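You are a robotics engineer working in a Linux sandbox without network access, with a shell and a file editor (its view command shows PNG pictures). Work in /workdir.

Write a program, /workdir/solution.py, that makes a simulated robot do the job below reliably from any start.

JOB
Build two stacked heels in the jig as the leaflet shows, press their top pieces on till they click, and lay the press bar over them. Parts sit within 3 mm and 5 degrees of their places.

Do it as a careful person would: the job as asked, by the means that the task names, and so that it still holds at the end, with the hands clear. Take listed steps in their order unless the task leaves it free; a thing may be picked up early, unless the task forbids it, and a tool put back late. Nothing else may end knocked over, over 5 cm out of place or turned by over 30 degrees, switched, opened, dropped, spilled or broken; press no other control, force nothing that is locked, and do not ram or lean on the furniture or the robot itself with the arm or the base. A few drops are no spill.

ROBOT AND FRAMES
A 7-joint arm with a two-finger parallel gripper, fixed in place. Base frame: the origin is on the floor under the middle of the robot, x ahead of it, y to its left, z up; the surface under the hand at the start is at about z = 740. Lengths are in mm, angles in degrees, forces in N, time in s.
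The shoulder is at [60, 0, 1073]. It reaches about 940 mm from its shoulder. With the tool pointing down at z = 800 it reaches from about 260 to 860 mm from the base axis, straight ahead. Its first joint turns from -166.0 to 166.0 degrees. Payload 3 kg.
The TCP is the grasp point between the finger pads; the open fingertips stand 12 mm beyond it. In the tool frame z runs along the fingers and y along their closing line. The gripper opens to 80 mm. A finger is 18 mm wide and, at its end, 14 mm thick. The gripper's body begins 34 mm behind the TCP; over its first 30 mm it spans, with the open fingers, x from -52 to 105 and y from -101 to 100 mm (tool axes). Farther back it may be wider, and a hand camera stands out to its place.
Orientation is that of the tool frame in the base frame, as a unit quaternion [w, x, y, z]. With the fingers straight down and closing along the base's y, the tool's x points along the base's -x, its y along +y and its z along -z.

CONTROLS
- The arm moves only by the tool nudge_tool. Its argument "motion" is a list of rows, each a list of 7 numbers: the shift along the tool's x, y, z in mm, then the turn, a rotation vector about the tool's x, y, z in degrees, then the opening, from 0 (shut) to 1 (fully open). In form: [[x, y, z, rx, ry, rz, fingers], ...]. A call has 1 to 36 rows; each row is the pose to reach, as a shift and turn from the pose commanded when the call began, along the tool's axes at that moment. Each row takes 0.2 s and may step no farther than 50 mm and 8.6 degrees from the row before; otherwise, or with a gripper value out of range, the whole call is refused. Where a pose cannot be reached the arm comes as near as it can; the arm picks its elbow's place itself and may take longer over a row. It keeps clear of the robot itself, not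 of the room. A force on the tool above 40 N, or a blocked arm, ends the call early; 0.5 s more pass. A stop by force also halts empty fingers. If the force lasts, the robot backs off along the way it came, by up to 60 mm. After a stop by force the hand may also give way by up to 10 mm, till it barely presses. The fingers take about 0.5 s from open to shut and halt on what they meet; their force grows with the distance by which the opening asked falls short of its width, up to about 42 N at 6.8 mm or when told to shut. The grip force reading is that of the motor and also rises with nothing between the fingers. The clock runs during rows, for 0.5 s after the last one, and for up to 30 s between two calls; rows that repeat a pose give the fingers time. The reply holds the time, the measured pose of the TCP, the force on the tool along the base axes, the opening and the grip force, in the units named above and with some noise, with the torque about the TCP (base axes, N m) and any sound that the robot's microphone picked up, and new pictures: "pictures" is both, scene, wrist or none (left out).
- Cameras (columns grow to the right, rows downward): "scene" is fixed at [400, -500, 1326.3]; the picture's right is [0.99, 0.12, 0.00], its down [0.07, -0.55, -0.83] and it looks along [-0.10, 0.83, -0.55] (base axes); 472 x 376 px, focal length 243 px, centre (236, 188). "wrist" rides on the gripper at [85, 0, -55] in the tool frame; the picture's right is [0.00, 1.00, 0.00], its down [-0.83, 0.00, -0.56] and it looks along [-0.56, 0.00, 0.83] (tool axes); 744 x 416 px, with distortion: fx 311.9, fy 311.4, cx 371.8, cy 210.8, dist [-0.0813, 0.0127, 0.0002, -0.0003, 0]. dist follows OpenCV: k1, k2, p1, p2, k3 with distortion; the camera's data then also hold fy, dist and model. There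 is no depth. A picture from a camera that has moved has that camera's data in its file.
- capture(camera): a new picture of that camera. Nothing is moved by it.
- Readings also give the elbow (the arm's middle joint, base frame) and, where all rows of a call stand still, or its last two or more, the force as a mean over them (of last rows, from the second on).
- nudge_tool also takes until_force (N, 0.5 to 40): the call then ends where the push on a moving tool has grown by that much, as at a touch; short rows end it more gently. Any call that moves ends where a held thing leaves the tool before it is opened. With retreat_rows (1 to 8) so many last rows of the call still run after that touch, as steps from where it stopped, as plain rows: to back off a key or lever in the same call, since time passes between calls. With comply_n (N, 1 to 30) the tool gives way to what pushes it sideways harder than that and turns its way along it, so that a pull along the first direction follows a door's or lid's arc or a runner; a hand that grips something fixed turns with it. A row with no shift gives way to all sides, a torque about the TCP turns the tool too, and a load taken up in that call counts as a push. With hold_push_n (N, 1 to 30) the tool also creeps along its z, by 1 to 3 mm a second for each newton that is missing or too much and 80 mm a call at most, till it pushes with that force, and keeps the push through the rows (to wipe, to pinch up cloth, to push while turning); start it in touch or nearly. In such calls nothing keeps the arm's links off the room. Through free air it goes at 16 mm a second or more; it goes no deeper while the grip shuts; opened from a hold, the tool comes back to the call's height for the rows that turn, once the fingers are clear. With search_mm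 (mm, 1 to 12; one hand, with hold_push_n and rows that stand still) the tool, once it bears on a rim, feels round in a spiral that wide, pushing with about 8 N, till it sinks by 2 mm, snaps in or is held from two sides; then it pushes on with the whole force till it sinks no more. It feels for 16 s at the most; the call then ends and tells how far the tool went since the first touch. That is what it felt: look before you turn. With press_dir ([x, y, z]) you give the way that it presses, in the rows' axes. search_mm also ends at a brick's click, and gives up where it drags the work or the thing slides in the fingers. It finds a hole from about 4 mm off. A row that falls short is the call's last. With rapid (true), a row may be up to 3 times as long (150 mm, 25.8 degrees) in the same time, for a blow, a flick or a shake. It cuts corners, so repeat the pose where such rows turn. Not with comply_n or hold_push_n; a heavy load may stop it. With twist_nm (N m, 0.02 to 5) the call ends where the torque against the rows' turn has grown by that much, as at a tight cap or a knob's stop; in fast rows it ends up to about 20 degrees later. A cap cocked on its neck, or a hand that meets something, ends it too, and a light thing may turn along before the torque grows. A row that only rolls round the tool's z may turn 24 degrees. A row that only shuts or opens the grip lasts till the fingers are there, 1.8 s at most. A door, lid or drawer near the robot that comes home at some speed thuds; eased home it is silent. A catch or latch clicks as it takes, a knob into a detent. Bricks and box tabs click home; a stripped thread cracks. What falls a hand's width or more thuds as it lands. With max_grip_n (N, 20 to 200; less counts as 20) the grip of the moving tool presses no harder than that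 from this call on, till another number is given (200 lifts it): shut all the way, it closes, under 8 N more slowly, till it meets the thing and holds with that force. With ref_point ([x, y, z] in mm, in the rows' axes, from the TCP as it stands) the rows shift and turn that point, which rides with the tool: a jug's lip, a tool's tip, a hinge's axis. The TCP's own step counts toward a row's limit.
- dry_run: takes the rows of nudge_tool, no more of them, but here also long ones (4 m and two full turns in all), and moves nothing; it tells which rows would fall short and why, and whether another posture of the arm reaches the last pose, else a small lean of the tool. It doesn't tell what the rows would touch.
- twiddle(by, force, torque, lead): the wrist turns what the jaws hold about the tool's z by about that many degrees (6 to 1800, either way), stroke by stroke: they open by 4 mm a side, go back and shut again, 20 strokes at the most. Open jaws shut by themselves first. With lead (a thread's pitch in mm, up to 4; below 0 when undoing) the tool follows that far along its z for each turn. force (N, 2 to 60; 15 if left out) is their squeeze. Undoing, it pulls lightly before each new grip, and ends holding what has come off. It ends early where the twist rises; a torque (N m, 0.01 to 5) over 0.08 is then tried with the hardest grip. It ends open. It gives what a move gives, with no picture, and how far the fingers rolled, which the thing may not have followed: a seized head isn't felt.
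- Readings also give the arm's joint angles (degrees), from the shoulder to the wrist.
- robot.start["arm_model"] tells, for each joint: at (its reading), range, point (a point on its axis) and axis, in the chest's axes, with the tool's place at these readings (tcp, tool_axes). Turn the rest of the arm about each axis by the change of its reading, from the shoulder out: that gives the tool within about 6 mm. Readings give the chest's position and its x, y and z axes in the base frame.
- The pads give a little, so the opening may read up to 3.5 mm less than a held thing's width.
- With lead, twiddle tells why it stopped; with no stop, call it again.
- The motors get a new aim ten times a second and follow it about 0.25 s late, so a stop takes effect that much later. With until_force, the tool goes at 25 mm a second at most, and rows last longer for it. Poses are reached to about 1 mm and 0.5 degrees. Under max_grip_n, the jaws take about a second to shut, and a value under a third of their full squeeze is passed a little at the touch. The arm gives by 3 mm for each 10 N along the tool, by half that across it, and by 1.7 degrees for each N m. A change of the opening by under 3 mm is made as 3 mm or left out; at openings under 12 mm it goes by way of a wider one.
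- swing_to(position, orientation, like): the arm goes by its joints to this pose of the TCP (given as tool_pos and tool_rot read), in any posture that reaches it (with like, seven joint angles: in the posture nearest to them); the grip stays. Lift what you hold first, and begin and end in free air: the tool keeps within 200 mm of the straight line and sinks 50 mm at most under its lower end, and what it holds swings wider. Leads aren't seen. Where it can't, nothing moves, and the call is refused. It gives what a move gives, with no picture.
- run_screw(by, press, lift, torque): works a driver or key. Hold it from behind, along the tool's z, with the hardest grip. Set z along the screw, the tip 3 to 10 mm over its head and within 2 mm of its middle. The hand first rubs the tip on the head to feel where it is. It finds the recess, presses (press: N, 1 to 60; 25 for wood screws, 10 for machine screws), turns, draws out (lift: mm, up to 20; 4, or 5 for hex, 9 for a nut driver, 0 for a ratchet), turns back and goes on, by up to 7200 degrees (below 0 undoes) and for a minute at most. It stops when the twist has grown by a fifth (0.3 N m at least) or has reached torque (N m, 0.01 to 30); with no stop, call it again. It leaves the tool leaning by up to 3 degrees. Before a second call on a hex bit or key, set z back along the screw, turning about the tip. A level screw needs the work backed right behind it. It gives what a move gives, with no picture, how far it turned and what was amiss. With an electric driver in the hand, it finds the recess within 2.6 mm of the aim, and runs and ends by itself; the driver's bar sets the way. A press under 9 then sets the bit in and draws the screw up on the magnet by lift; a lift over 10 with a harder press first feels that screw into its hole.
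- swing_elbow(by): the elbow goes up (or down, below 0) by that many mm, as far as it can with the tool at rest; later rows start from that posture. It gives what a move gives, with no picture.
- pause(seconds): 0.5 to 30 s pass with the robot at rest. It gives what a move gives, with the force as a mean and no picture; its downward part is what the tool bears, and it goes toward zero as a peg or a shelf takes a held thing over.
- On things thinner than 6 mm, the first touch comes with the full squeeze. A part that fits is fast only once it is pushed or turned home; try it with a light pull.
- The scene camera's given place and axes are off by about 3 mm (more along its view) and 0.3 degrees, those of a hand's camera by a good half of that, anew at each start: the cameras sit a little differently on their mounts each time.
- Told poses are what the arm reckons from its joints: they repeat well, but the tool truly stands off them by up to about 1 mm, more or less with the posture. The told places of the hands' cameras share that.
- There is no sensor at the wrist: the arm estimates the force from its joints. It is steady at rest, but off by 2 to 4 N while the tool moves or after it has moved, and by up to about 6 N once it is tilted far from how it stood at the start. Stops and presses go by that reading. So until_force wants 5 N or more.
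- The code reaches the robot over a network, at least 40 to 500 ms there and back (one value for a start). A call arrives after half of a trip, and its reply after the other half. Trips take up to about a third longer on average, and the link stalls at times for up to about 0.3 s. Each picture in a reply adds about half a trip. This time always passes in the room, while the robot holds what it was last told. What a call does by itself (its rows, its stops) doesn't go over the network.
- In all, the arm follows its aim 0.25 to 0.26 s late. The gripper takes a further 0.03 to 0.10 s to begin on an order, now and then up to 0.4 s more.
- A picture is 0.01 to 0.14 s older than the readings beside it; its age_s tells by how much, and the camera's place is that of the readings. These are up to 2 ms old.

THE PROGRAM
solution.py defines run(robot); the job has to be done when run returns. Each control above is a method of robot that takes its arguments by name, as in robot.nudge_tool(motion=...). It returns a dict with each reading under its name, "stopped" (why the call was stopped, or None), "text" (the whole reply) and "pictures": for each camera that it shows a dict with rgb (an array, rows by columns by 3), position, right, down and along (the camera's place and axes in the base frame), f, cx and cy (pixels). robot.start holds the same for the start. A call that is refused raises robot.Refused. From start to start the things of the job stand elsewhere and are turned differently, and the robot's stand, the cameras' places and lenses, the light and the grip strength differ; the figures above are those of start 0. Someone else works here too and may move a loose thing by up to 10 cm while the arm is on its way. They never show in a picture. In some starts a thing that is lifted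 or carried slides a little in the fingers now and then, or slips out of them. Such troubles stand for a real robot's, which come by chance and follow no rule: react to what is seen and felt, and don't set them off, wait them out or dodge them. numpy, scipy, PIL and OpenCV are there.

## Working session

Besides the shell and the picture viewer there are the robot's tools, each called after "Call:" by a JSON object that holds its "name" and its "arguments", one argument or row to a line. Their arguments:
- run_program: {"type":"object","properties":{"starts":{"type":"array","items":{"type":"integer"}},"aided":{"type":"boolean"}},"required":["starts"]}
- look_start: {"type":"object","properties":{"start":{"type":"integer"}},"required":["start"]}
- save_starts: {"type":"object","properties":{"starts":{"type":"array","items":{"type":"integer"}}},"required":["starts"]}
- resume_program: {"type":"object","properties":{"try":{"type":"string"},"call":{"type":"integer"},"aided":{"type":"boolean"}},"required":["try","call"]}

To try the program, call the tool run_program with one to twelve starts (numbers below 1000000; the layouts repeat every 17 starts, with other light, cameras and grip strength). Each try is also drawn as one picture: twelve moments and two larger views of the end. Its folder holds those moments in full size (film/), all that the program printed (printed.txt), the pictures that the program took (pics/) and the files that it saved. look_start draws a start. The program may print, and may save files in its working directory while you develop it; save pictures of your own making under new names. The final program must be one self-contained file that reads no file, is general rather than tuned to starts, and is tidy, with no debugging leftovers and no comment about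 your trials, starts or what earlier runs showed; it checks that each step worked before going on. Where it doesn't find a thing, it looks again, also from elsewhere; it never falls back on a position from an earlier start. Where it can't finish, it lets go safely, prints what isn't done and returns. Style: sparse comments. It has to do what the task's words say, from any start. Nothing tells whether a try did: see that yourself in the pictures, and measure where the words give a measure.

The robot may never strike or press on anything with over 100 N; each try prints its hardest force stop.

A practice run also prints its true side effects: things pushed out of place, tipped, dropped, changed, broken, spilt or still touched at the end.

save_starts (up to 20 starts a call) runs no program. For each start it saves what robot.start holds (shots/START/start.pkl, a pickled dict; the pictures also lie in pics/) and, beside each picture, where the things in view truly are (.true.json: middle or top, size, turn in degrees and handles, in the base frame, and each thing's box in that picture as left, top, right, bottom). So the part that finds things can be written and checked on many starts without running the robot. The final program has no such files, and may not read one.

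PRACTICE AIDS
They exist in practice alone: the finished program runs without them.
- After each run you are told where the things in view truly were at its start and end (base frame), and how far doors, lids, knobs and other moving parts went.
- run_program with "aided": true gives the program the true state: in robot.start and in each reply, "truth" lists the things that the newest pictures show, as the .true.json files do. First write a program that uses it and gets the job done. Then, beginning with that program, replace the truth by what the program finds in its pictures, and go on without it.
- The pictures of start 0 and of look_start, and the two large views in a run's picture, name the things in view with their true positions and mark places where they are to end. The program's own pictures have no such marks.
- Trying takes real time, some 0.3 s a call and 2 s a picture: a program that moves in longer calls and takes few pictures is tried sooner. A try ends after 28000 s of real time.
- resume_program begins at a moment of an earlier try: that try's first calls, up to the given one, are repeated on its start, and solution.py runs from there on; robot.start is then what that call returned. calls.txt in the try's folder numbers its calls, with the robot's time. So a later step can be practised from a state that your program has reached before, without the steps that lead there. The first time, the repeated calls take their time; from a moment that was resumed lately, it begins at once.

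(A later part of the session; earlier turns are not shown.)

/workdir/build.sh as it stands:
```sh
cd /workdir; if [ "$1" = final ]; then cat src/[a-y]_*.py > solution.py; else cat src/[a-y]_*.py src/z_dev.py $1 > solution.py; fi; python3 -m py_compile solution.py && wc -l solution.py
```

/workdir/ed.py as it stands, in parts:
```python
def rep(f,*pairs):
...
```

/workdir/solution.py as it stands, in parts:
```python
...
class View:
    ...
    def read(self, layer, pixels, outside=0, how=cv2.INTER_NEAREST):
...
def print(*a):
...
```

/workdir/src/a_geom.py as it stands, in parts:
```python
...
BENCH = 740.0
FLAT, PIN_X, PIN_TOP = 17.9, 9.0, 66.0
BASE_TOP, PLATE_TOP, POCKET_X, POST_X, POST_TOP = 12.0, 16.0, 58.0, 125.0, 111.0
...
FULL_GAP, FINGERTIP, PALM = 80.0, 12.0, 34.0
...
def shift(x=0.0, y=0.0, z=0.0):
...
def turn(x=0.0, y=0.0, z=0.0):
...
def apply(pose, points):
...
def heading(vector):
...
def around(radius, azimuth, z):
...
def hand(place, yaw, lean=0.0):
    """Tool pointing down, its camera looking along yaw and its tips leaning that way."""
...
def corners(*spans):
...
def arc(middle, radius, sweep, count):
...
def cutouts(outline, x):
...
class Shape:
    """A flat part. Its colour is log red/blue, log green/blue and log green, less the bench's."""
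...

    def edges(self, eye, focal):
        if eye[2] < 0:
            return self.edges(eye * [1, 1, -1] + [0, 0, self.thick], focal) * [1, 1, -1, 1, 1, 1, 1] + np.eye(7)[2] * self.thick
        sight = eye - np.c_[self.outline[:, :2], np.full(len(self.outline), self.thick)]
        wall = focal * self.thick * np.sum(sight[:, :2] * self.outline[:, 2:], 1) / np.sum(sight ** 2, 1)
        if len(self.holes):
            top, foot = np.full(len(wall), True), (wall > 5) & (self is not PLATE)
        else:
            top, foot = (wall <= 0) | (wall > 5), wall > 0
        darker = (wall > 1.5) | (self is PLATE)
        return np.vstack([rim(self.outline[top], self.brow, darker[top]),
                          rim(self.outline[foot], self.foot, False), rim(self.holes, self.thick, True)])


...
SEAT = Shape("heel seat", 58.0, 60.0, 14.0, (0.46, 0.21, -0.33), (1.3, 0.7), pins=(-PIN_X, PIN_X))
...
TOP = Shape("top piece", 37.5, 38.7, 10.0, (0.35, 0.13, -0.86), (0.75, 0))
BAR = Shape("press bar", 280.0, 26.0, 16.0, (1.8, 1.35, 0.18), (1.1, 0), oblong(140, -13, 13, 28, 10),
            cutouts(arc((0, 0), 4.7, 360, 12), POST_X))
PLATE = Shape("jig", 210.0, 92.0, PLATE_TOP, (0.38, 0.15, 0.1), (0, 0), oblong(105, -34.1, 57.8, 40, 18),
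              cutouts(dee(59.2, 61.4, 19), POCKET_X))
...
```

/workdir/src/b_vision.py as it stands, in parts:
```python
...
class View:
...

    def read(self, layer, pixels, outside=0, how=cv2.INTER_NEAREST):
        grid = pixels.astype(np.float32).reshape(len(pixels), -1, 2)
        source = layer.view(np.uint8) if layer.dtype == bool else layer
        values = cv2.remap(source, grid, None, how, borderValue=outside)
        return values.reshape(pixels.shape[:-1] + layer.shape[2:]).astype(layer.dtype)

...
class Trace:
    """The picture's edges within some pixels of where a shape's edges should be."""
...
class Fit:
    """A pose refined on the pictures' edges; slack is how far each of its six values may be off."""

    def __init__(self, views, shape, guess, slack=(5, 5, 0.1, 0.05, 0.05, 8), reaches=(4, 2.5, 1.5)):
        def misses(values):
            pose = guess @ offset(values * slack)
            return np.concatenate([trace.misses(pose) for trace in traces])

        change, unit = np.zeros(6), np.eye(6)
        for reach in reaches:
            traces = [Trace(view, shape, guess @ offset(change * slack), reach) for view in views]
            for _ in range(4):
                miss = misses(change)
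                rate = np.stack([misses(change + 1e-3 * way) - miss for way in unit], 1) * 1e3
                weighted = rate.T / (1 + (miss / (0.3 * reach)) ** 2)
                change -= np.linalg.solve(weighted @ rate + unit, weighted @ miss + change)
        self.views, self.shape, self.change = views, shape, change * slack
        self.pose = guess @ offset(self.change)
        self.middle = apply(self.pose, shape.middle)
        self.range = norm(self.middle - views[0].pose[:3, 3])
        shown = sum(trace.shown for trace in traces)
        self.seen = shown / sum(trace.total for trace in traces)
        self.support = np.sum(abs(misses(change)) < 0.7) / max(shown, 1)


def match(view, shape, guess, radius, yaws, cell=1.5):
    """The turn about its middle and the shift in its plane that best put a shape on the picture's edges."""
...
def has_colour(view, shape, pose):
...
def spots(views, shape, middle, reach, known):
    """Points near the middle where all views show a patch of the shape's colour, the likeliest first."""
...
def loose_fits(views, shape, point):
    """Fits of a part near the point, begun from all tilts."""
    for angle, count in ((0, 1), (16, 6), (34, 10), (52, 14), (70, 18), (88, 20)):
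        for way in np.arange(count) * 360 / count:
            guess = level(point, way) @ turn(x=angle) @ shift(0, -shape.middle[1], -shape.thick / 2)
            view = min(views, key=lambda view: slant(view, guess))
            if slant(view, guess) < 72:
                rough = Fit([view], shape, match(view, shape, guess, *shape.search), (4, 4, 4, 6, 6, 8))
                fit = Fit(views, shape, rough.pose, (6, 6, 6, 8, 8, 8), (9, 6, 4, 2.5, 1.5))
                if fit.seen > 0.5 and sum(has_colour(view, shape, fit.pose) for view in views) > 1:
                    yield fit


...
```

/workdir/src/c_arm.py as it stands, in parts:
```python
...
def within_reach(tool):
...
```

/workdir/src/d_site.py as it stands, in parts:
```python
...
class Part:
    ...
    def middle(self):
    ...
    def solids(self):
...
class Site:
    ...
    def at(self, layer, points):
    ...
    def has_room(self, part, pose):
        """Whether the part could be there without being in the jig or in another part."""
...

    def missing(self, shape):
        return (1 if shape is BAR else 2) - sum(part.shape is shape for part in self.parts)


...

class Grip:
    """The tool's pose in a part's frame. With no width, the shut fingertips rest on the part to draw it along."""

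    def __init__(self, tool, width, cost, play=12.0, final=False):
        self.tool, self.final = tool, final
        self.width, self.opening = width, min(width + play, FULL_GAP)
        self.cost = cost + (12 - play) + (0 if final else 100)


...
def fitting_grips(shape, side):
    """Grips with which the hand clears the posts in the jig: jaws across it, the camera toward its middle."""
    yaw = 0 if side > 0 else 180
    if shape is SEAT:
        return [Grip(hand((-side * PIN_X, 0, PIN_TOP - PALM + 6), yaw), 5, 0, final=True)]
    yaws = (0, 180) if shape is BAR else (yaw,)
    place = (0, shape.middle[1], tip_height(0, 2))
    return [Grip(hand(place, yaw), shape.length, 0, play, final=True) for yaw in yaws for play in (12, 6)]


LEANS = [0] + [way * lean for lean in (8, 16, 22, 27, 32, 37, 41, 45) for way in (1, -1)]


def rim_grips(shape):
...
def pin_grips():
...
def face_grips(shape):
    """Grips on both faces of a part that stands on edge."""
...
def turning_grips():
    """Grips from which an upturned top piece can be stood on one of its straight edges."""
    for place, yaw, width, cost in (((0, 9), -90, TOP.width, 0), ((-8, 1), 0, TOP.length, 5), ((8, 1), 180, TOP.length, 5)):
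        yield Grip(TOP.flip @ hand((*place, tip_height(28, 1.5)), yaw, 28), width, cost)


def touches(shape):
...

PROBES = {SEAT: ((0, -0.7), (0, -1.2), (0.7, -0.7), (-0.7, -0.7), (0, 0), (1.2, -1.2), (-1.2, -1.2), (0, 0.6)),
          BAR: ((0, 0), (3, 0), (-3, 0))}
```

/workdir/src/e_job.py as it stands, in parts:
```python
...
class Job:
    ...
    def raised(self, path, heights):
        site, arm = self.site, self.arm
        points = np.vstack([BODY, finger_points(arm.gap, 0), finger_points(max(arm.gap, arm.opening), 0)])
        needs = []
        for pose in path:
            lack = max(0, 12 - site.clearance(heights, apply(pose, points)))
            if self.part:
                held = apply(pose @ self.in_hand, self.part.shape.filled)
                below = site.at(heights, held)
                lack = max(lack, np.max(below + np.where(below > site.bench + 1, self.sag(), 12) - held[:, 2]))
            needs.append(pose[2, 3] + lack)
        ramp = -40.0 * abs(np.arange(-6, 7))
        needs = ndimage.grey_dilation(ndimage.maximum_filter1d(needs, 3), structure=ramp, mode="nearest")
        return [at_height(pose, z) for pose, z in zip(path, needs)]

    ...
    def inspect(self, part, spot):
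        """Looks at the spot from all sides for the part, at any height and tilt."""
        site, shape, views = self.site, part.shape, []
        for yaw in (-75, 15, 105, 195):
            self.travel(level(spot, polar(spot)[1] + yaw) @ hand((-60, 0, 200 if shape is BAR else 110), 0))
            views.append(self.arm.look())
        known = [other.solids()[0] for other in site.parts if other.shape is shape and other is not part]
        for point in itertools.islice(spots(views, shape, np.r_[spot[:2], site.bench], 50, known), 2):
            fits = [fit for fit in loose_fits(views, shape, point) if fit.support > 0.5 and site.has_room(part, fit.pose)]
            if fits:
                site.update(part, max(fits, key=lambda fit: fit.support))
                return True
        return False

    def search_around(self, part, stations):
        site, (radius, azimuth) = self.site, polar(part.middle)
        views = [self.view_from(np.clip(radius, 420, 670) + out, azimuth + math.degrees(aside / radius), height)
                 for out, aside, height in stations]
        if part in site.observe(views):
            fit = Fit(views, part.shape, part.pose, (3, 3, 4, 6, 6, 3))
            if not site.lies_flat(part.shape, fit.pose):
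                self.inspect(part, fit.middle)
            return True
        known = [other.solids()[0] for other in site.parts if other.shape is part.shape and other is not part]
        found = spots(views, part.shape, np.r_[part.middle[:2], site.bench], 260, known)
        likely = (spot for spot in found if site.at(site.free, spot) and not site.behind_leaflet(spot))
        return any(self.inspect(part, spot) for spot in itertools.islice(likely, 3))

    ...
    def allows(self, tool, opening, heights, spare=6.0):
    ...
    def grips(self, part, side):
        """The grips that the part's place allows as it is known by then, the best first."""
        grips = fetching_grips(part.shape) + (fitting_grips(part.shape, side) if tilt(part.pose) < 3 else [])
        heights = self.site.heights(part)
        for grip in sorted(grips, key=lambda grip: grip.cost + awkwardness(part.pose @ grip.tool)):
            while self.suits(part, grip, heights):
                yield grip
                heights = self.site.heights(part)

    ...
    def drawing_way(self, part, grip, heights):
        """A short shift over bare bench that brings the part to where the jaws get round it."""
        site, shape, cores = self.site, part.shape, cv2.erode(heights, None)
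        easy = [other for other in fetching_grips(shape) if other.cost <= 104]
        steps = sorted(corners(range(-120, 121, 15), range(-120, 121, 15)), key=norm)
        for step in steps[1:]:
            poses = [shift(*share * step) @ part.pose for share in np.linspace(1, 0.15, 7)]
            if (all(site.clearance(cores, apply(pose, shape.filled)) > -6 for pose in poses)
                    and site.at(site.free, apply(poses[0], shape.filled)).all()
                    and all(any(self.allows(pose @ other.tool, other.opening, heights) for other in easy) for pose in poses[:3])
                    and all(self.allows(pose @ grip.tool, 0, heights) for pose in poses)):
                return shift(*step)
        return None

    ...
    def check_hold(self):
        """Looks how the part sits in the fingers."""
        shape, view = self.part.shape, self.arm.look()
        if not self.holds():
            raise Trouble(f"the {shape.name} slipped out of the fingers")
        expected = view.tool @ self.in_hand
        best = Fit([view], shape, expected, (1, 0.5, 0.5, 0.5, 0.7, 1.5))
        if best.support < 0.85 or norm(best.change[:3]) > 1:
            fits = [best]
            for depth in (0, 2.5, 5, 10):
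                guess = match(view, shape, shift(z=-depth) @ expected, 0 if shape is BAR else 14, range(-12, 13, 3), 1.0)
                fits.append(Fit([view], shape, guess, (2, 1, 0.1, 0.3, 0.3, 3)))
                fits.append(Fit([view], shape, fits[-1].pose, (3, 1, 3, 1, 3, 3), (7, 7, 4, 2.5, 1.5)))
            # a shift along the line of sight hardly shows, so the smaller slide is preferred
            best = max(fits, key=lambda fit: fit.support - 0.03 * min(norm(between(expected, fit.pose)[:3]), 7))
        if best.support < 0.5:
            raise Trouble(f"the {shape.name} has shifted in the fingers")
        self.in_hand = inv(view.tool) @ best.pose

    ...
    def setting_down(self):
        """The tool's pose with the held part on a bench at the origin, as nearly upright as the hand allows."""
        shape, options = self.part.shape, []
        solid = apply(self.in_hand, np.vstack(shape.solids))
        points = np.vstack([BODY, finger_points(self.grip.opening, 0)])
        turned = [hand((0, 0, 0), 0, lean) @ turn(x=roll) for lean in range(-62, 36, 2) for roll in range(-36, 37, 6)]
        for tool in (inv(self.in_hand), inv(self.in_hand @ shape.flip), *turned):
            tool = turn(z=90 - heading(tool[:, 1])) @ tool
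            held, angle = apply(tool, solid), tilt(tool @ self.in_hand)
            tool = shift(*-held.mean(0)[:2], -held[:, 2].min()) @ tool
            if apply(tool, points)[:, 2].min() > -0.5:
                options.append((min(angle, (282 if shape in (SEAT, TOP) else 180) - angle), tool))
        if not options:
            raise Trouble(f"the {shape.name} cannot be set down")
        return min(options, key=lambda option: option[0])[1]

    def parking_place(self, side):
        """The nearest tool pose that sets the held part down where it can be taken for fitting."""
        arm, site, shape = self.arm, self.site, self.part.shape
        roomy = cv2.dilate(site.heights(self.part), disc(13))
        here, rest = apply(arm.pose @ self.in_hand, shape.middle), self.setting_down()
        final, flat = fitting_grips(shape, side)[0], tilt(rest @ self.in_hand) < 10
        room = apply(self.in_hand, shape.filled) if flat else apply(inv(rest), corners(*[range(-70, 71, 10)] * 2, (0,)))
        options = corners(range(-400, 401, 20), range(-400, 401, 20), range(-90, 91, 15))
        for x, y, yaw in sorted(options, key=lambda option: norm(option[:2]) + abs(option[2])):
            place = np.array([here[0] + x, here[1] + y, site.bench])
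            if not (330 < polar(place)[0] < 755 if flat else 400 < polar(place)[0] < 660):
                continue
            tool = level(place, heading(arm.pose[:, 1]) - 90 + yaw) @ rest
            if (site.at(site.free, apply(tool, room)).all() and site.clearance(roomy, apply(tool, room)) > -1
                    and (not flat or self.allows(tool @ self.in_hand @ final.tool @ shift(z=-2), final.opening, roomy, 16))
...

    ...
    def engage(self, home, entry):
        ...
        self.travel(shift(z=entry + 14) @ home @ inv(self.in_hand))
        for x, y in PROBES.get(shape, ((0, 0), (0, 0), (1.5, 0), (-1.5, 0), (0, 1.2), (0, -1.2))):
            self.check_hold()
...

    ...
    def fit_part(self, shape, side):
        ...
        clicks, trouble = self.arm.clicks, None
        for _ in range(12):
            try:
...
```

```bash
cd /workdir && rm -rf src_v2 && cp -r src src_v2 && awk 'length>120{print FILENAME":"FNR": "$0}' src/[a-y]_*.py; sh build.sh final; python3 - <<'E'
import ast,re,collections
s=open('solution.py').read(); t=ast.parse(s)
defs=[n.name for n in ast.walk(t) if isinstance(n,(ast.FunctionDef,ast.ClassDef))]
attrs={n.attr for n in ast.walk(t) if isinstance(n,ast.Attribute) and isinstance(n.ctx,ast.Store)}
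loads={n.attr for n in ast.walk(t) if isinstance(n,ast.Attribute) and isinstance(n.ctx,ast.Load)}|{n.id for n in ast.walk(t) if isinstance(n,ast.Name) and isinstance(n.ctx,ast.Load)}
print('unused defs',[d for d in defs if d not in loads]); print('unused attrs',attrs-loads)
print('unused names',{n.id for n in ast.walk(t) if isinstance(n,ast.Name) and isinstance(n.ctx,ast.Store)}-loads)
for f in ast.walk(t):
    if isinstance(f,ast.FunctionDef):
        st={n.id for n in ast.walk(f) if isinstance(n,ast.Name) and isinstance(n.ctx,ast.Store)}|{a.arg for a in f.args.args}
        ld={n.id for n in ast.walk(f) if isinstance(n,ast.Name) and isinstance(n.ctx,ast.Load)}
        if st-ld-{'_'}: print(f.name,st-ld-{'_'})
E
python3 -m pyflakes solution.py 2>&1 | head
```

```text
src/a_geom.py:157:             return self.edges(eye * [1, 1, -1] + [0, 0, self.thick], focal) * [1, 1, -1, 1, 1, 1, 1] + np.eye(7)[2] * self.thick
src/a_geom.py:170:     return Shape(name + " lift", width, width + 1.9, 9.0, colour, (1.1, 0), holes=cutouts(arc((0, 0), 2.9, 360, 10), PIN_X))
src/b_vision.py:80:         profile = sum(view.read(view.image, line + side * along[:, None], how=cv2.INTER_CUBIC) for side in (-1.2, 0, 1.2))
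src/b_vision.py:274:     fits = [Fit([view], PLATE, match(view, PLATE, jig, 14, (-1, 0, 1)), (5, 5, 5, 0.3, 0.3, 2), (6, 4, 2)) for view in views]
src/b_vision.py:275:     traces = [Trace(view, PLATE, fit.pose, 1.5) for view, fit in zip(views, fits) if fit.support > 0.55 and fit.seen > 0.5]
src/c_arm.py:125:     return [within_reach(hand(around(*at[:3]), at[1] + at[3]) @ turn(*at[4:])) for at in np.linspace(*ends, count + 1)[1:]]
src/c_arm.py:129:     spans = [np.linspace(min(span) - margin, max(span) + margin, int((np.ptp(span) + 2 * margin) / spacing) + 2) for span in box]
src/d_site.py:190:         lines.append((centre + to_corner / norm(to_corner) * (far - radius) / 2, heading(to_corner) - 90, far + radius, 22))
src/d_site.py:195:     for line, half_turn, lean, manner in itertools.product(lines, (0, 180), LEANS + [-60, 60, -75, 75, -90, 90], manners):
src/d_site.py:202:     lines = [(x, yaw, 5, abs(yaw) / 10) for x in (-PIN_X, PIN_X) for yaw in range(-30, 31, 10)] + [(0, 90, 2 * PIN_X + 5, 12)]
src/d_site.py:216:     for place, yaw, width, cost in (((0, 9), -90, TOP.width, 0), ((-8, 1), 0, TOP.length, 5), ((8, 1), 180, TOP.length, 5)):
src/d_site.py:229:     grips = [*rim_grips(shape), *touches(shape), *(pin_grips() if shape is SEAT else () if shape is BAR else face_grips(shape))]
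src/d_site.py:231:         grips += [Grip(TOP.flip @ grip.tool, grip.width, grip.cost - 70) for grip in rim_grips(TOP)] + [*turning_grips()]
src/e_job.py:53:             weights = 1 + (feet[..., 2].min(1) - bench) / 30 * (1 + 2 * (self.site.at(heights, feet).max(1) > bench + 1))
src/e_job.py:121:             fits = [fit for fit in loose_fits(views, shape, point) if fit.support > 0.5 and site.has_room(part, fit.pose)]
src/e_job.py:183:             fit = max((Fit([view], shape, pose) for pose in (planned, part.pose)), key=lambda fit: fit.support * fit.seen)
src/e_job.py:203:                     and all(any(self.allows(pose @ other.tool, other.opening, heights) for other in easy) for pose in poses[:3])
src/e_job.py:250:                 guess = match(view, shape, shift(z=-depth) @ expected, 0 if shape is BAR else 14, range(-12, 13, 3), 1.0)
src/e_job.py:295:                     and (not flat or self.allows(tool @ self.in_hand @ final.tool @ shift(z=-2), final.opening, roomy, 16))
src/e_job.py:314:         marks, within = {SEAT: (SEAT.solid, 0.5), BAR: (BAR.solid, 1.0)}.get(shape, (corners((-PIN_X, PIN_X), (0,), (0,)), 0.7))
1319 solution.py
unused defs ['run', '__init__', '__init__', '__init__', '__init__', '__init__', '__init__', '__init__', '__init__', '__init__']
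unused attrs set()
unused names {'_'}
read {'self'}
python3.13: No module named pyflakes
```

```bash
cd /workdir && cat > e1.py <<'E'
from ed import *
rep('a_geom.py',
'''    def edges(self, eye, focal):
        if eye[2] < 0:
            return self.edges(eye * [1, 1, -1] + [0, 0, self.thick], focal) * [1, 1, -1, 1, 1, 1, 1] + np.eye(7)[2] * self.thick
''','''    def edges(self, eye, focal):
        """The edges that show from that point of the part's frame."""
        if eye[2] < 0:
            edges = self.edges(eye * [1, 1, -1] + [0, 0, self.thick], focal)
            edges[:, 2] = self.thick - edges[:, 2]
            return edges
''',
'''    return Shape(name + " lift", width, width + 1.9, 9.0, colour, (1.1, 0), holes=cutouts(arc((0, 0), 2.9, 360, 10), PIN_X))
''','''    holes = cutouts(arc((0, 0), 2.9, 360, 10), PIN_X)
    return Shape(name + " lift", width, width + 1.9, 9.0, colour, (1.1, 0), holes=holes)
''')
rep('b_vision.py',
'''        profile = sum(view.read(view.image, line + side * along[:, None], how=cv2.INTER_CUBIC) for side in (-1.2, 0, 1.2))
''','''        profile = sum(view.read(view.image, line + k * along[:, None], how=cv2.INTER_CUBIC) for k in (-1.2, 0, 1.2))
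''',
'''    fits = [Fit([view], PLATE, match(view, PLATE, jig, 14, (-1, 0, 1)), (5, 5, 5, 0.3, 0.3, 2), (6, 4, 2)) for view in views]
    traces = [Trace(view, PLATE, fit.pose, 1.5) for view, fit in zip(views, fits) if fit.support > 0.55 and fit.seen > 0.5]
''','''    traces = []
    for view in views:
        fit = Fit([view], PLATE, match(view, PLATE, jig, 14, (-1, 0, 1)), (5, 5, 5, 0.3, 0.3, 2), (6, 4, 2))
        if fit.support > 0.55 and fit.seen > 0.5:
            traces.append(Trace(view, PLATE, fit.pose, 1.5))
''',
'''    def read(self, layer, pixels,''','''    @staticmethod
    def read(layer, pixels,''',
'''    """A pose refined on the pictures' edges; slack is how far each of its six values may be off."""
''','''    """A pose refined on the pictures' edges; slack is how far each of its six values may be off.

    seen is the share of the shape's edges that are in view, support the share of those that were found.
    """
''')
rep('c_arm.py',
'''    return [within_reach(hand(around(*at[:3]), at[1] + at[3]) @ turn(*at[4:])) for at in np.linspace(*ends, count + 1)[1:]]
''','''    stops = np.linspace(*ends, count + 1)[1:]
    return [within_reach(hand(around(*at[:3]), at[1] + at[3]) @ turn(*at[4:])) for at in stops]
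''',
'''    spans = [np.linspace(min(span) - margin, max(span) + margin, int((np.ptp(span) + 2 * margin) / spacing) + 2) for span in box]
''','''    bounds = [(min(span) - margin, max(span) + margin) for span in box]
    spans = [np.linspace(low, high, int((high - low) / spacing) + 2) for low, high in bounds]
''')
rep('d_site.py',
'''        lines.append((centre + to_corner / norm(to_corner) * (far - radius) / 2, heading(to_corner) - 90, far + radius, 22))
''','''        place = centre + to_corner / norm(to_corner) * (far - radius) / 2
        lines.append((place, heading(to_corner) - 90, far + radius, 22))
''',
'''    for line, half_turn, lean, manner in itertools.product(lines, (0, 180), LEANS + [-60, 60, -75, 75, -90, 90], manners):
''','''    for line, half_turn, lean, manner in itertools.product(lines, (0, 180), LEANS + STEEP_LEANS, manners):
''',
'''for way in (1, -1)]
''','''for way in (1, -1)]
STEEP_LEANS = [-60, 60, -75, 75, -90, 90]
''',
'''    lines = [(x, yaw, 5, abs(yaw) / 10) for x in (-PIN_X, PIN_X) for yaw in range(-30, 31, 10)] + [(0, 90, 2 * PIN_X + 5, 12)]
''','''    lines = [(x, yaw, PIN_WIDTH, abs(yaw) / 10) for x in (-PIN_X, PIN_X) for yaw in range(-30, 31, 10)]
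    lines.append((0, 90, 2 * PIN_X + PIN_WIDTH, 12))
''',
'''PIN_TOP - PALM + 6), yaw), 5, 0, final=True)]''','''PIN_TOP - PALM + 6), yaw), PIN_WIDTH, 0, final=True)]''',
'''    for place, yaw, width, cost in (((0, 9), -90, TOP.width, 0), ((-8, 1), 0, TOP.length, 5), ((8, 1), 180, TOP.length, 5)):
''','''    lines = ((0, 9), -90, TOP.width, 0), ((-8, 1), 0, TOP.length, 5), ((8, 1), 180, TOP.length, 5)
    for place, yaw, width, cost in lines:
''',
'''    grips = [*rim_grips(shape), *touches(shape), *(pin_grips() if shape is SEAT else () if shape is BAR else face_grips(shape))]
    if shape is TOP:
        grips += [Grip(TOP.flip @ grip.tool, grip.width, grip.cost - 70) for grip in rim_grips(TOP)] + [*turning_grips()]
''','''    grips = [*rim_grips(shape), *touches(shape)]
    if shape is SEAT:
        grips += pin_grips()
    elif shape is not BAR:
        grips += face_grips(shape)
    if shape is TOP:
        grips += turning_grips()
''',
'''    """Grips from which an upturned top piece can be stood on one of its straight edges."""
''','''    """Grips on an upturned top piece, best those from which it can be stood on a straight edge."""
    for grip in rim_grips(TOP):
        yield Grip(TOP.flip @ grip.tool, grip.width, grip.cost - DETOUR + 30)
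''',
'''(0 if final else 100)''','''(0 if final else DETOUR)''',
'''class Grip:
    """The tool's pose in a part's frame. With no width, the shut fingertips rest on the part to draw it along."""
''','''DETOUR = 100


class Grip:
    """The tool's pose in a part's frame. Only a final grip can fit the part; any other is a detour.

    With no width, the shut fingertips rest on the part to draw it along.
    """
''',
'''    def missing(self, shape):''','''    def twins(self, part):
        return [other.solids()[0] for other in self.parts if other.shape is part.shape and other is not part]

    def missing(self, shape):''',
'''

PROBES = {SEAT: ((0, -0.7), (0, -1.2), (0.7, -0.7), (-0.7, -0.7), (0, 0), (1.2, -1.2), (-1.2, -1.2), (0, 0.6)),
          BAR: ((0, 0), (3, 0), (-3, 0))}
''','''

def probes(shape):
    """Sideways offsets at which to try starting a part, in turn."""
    if shape is SEAT:
        return (0, -0.7), (0, -1.2), (0.7, -0.7), (-0.7, -0.7), (0, 0), (1.2, -1.2), (-1.2, -1.2), (0, 0.6)
    if shape is BAR:
        return (0, 0), (3, 0), (-3, 0)
    return (0, 0), (0, 0), (1.5, 0), (-1.5, 0), (0, 1.2), (0, -1.2)
''')
rep('a_geom.py','FLAT, PIN_X, PIN_TOP = 17.9, 9.0, 66.0','FLAT, PIN_X, PIN_WIDTH, PIN_TOP = 17.9, 9.0, 5.0, 66.0')
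rep('e_job.py',
'''            weights = 1 + (feet[..., 2].min(1) - bench) / 30 * (1 + 2 * (self.site.at(heights, feet).max(1) > bench + 1))
''','''            over_things = self.site.at(heights, feet).max(1) > bench + 1
            weights = 1 + (feet[..., 2].min(1) - bench) / 30 * (1 + 2 * over_things)
''',
'''        known = [other.solids()[0] for other in site.parts if other.shape is shape and other is not part]
        for point in itertools.islice(spots(views, shape, np.r_[spot[:2], site.bench], 50, known), 2):
            fits = [fit for fit in loose_fits(views, shape, point) if fit.support > 0.5 and site.has_room(part, fit.pose)]
''','''        for point in itertools.islice(spots(views, shape, np.r_[spot[:2], site.bench], 50, site.twins(part)), 2):
            fits = [fit for fit in loose_fits(views, shape, point) if site.has_room(part, fit.pose)]
''',
'''        known = [other.solids()[0] for other in site.parts if other.shape is part.shape and other is not part]
        found = spots(views, part.shape, np.r_[part.middle[:2], site.bench], 260, known)
''','''        found = spots(views, part.shape, np.r_[part.middle[:2], site.bench], 260, site.twins(part))
''',
'''            fit = max((Fit([view], shape, pose) for pose in (planned, part.pose)), key=lambda fit: fit.support * fit.seen)
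''','''            fits = [Fit([view], shape, pose) for pose in (planned, part.pose)]
            fit = max(fits, key=lambda fit: fit.support * fit.seen)
''',
'''other.cost <= 104]
        steps = sorted(corners(range(-120, 121, 15), range(-120, 121, 15)), key=norm)
        for step in steps[1:]:
''','''other.cost <= DETOUR + 4]

        def graspable(pose):
            return any(self.allows(pose @ other.tool, other.opening, heights) for other in easy)

        for step in sorted(corners(range(-120, 121, 15), range(-120, 121, 15)), key=norm)[1:]:
''',
'''all(any(self.allows(pose @ other.tool, other.opening, heights) for other in easy) for pose in poses[:3])''','''all(graspable(pose) for pose in poses[:3])''',
'''            fits = [best]
            for depth in (0, 2.5, 5, 10):
                guess = match(view, shape, shift(z=-depth) @ expected, 0 if shape is BAR else 14, range(-12, 13, 3), 1.0)
''','''            fits, radius = [best], 0 if shape is BAR else 14
            for depth in (0, 2.5, 5, 10):
                guess = match(view, shape, shift(z=-depth) @ expected, radius, range(-12, 13, 3), 1.0)
''',
'''                    and (not flat or self.allows(tool @ self.in_hand @ final.tool @ shift(z=-2), final.opening, roomy, 16))
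''','''                    and (not flat or self.allows(tool @ regrip, final.opening, roomy, 16))
''',
'''        room = apply(self.in_hand, shape.filled) if flat else apply(inv(rest), corners(*[range(-70, 71, 10)] * 2, (0,)))
''','''        regrip, square = self.in_hand @ final.tool @ shift(z=-2), corners(range(-70, 71, 10), range(-70, 71, 10), (0,))
        room = apply(self.in_hand, shape.filled) if flat else apply(inv(rest), square)
''',
'''        marks, within = {SEAT: (SEAT.solid, 0.5), BAR: (BAR.solid, 1.0)}.get(shape, (corners((-PIN_X, PIN_X), (0,), (0,)), 0.7))
''','''        marks = shape.solid if shape in (SEAT, BAR) else corners((-PIN_X, PIN_X), (0,), (0,))
        within = {SEAT: 0.5, BAR: 1.0}.get(shape, 0.7)
''',
'''PROBES.get(shape, ((0, 0), (0, 0), (1.5, 0), (-1.5, 0), (0, 1.2), (0, -1.2)))''','probes(shape)',
'''        shape, options = self.part.shape, []
''','''        shape, options = self.part.shape, []
        upturned = 102 if shape in (SEAT, TOP) else 0  # these have a right side: on edge is better than upside down
''',
'''min(angle, (282 if shape in (SEAT, TOP) else 180) - angle)''','''min(angle, 180 - angle + upturned)''',
'for _ in range(12):','for _ in range(16):')
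rep('b_vision.py','''if fit.seen > 0.5 and sum(has_colour(view, shape, fit.pose) for view in views) > 1:''','''if min(fit.seen, fit.support) > 0.5 and sum(has_colour(view, shape, fit.pose) for view in views) > 1:''')
E
python3 e1.py && awk 'length>120{print FILENAME":"FNR": "$0}' src/[a-y]_*.py; sh build.sh && cat > t10.py <<'E'
import glob,numpy as np
def load(d):
    g={}
    for f in sorted(glob.glob(f'/workdir/{d}/[a-y]_*.py')): exec(compile(open(f).read(),f,'exec'),g)
    return g
A,B=load('src_v2'),load('src')
for a,b in zip(A['KINDS'],B['KINDS']):
    ga,gb=A['fetching_grips'](a),B['fetching_grips'](b)
    print(a.name,len(ga),len(gb),all(np.allclose(x.tool,y.tool) and abs(x.cost-y.cost)<1e-9 and x.opening==y.opening for x,y in zip(ga,gb)),np.allclose(a.edges(np.array([30,20,-90.]),311),b.edges(np.array([30,20,-90.]),311)))
print(A['BODY'].shape,B['BODY'].shape, A['finger_points'](50,.7).shape,B['finger_points'](50,.7).shape)
E
python3 t10.py
```

```text
1447 solution.py
heel seat 738 738 True True
brown lift 2248 2248 True True
tan lift 2268 2268 True True
red lift 2292 2292 True True
cream lift 2308 2308 True True
green lift 2324 2324 True True
top piece 4151 4151 True True
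press bar 894 894 True True
(5492, 3) (5492, 3) (1304, 3) (1304, 3)
```

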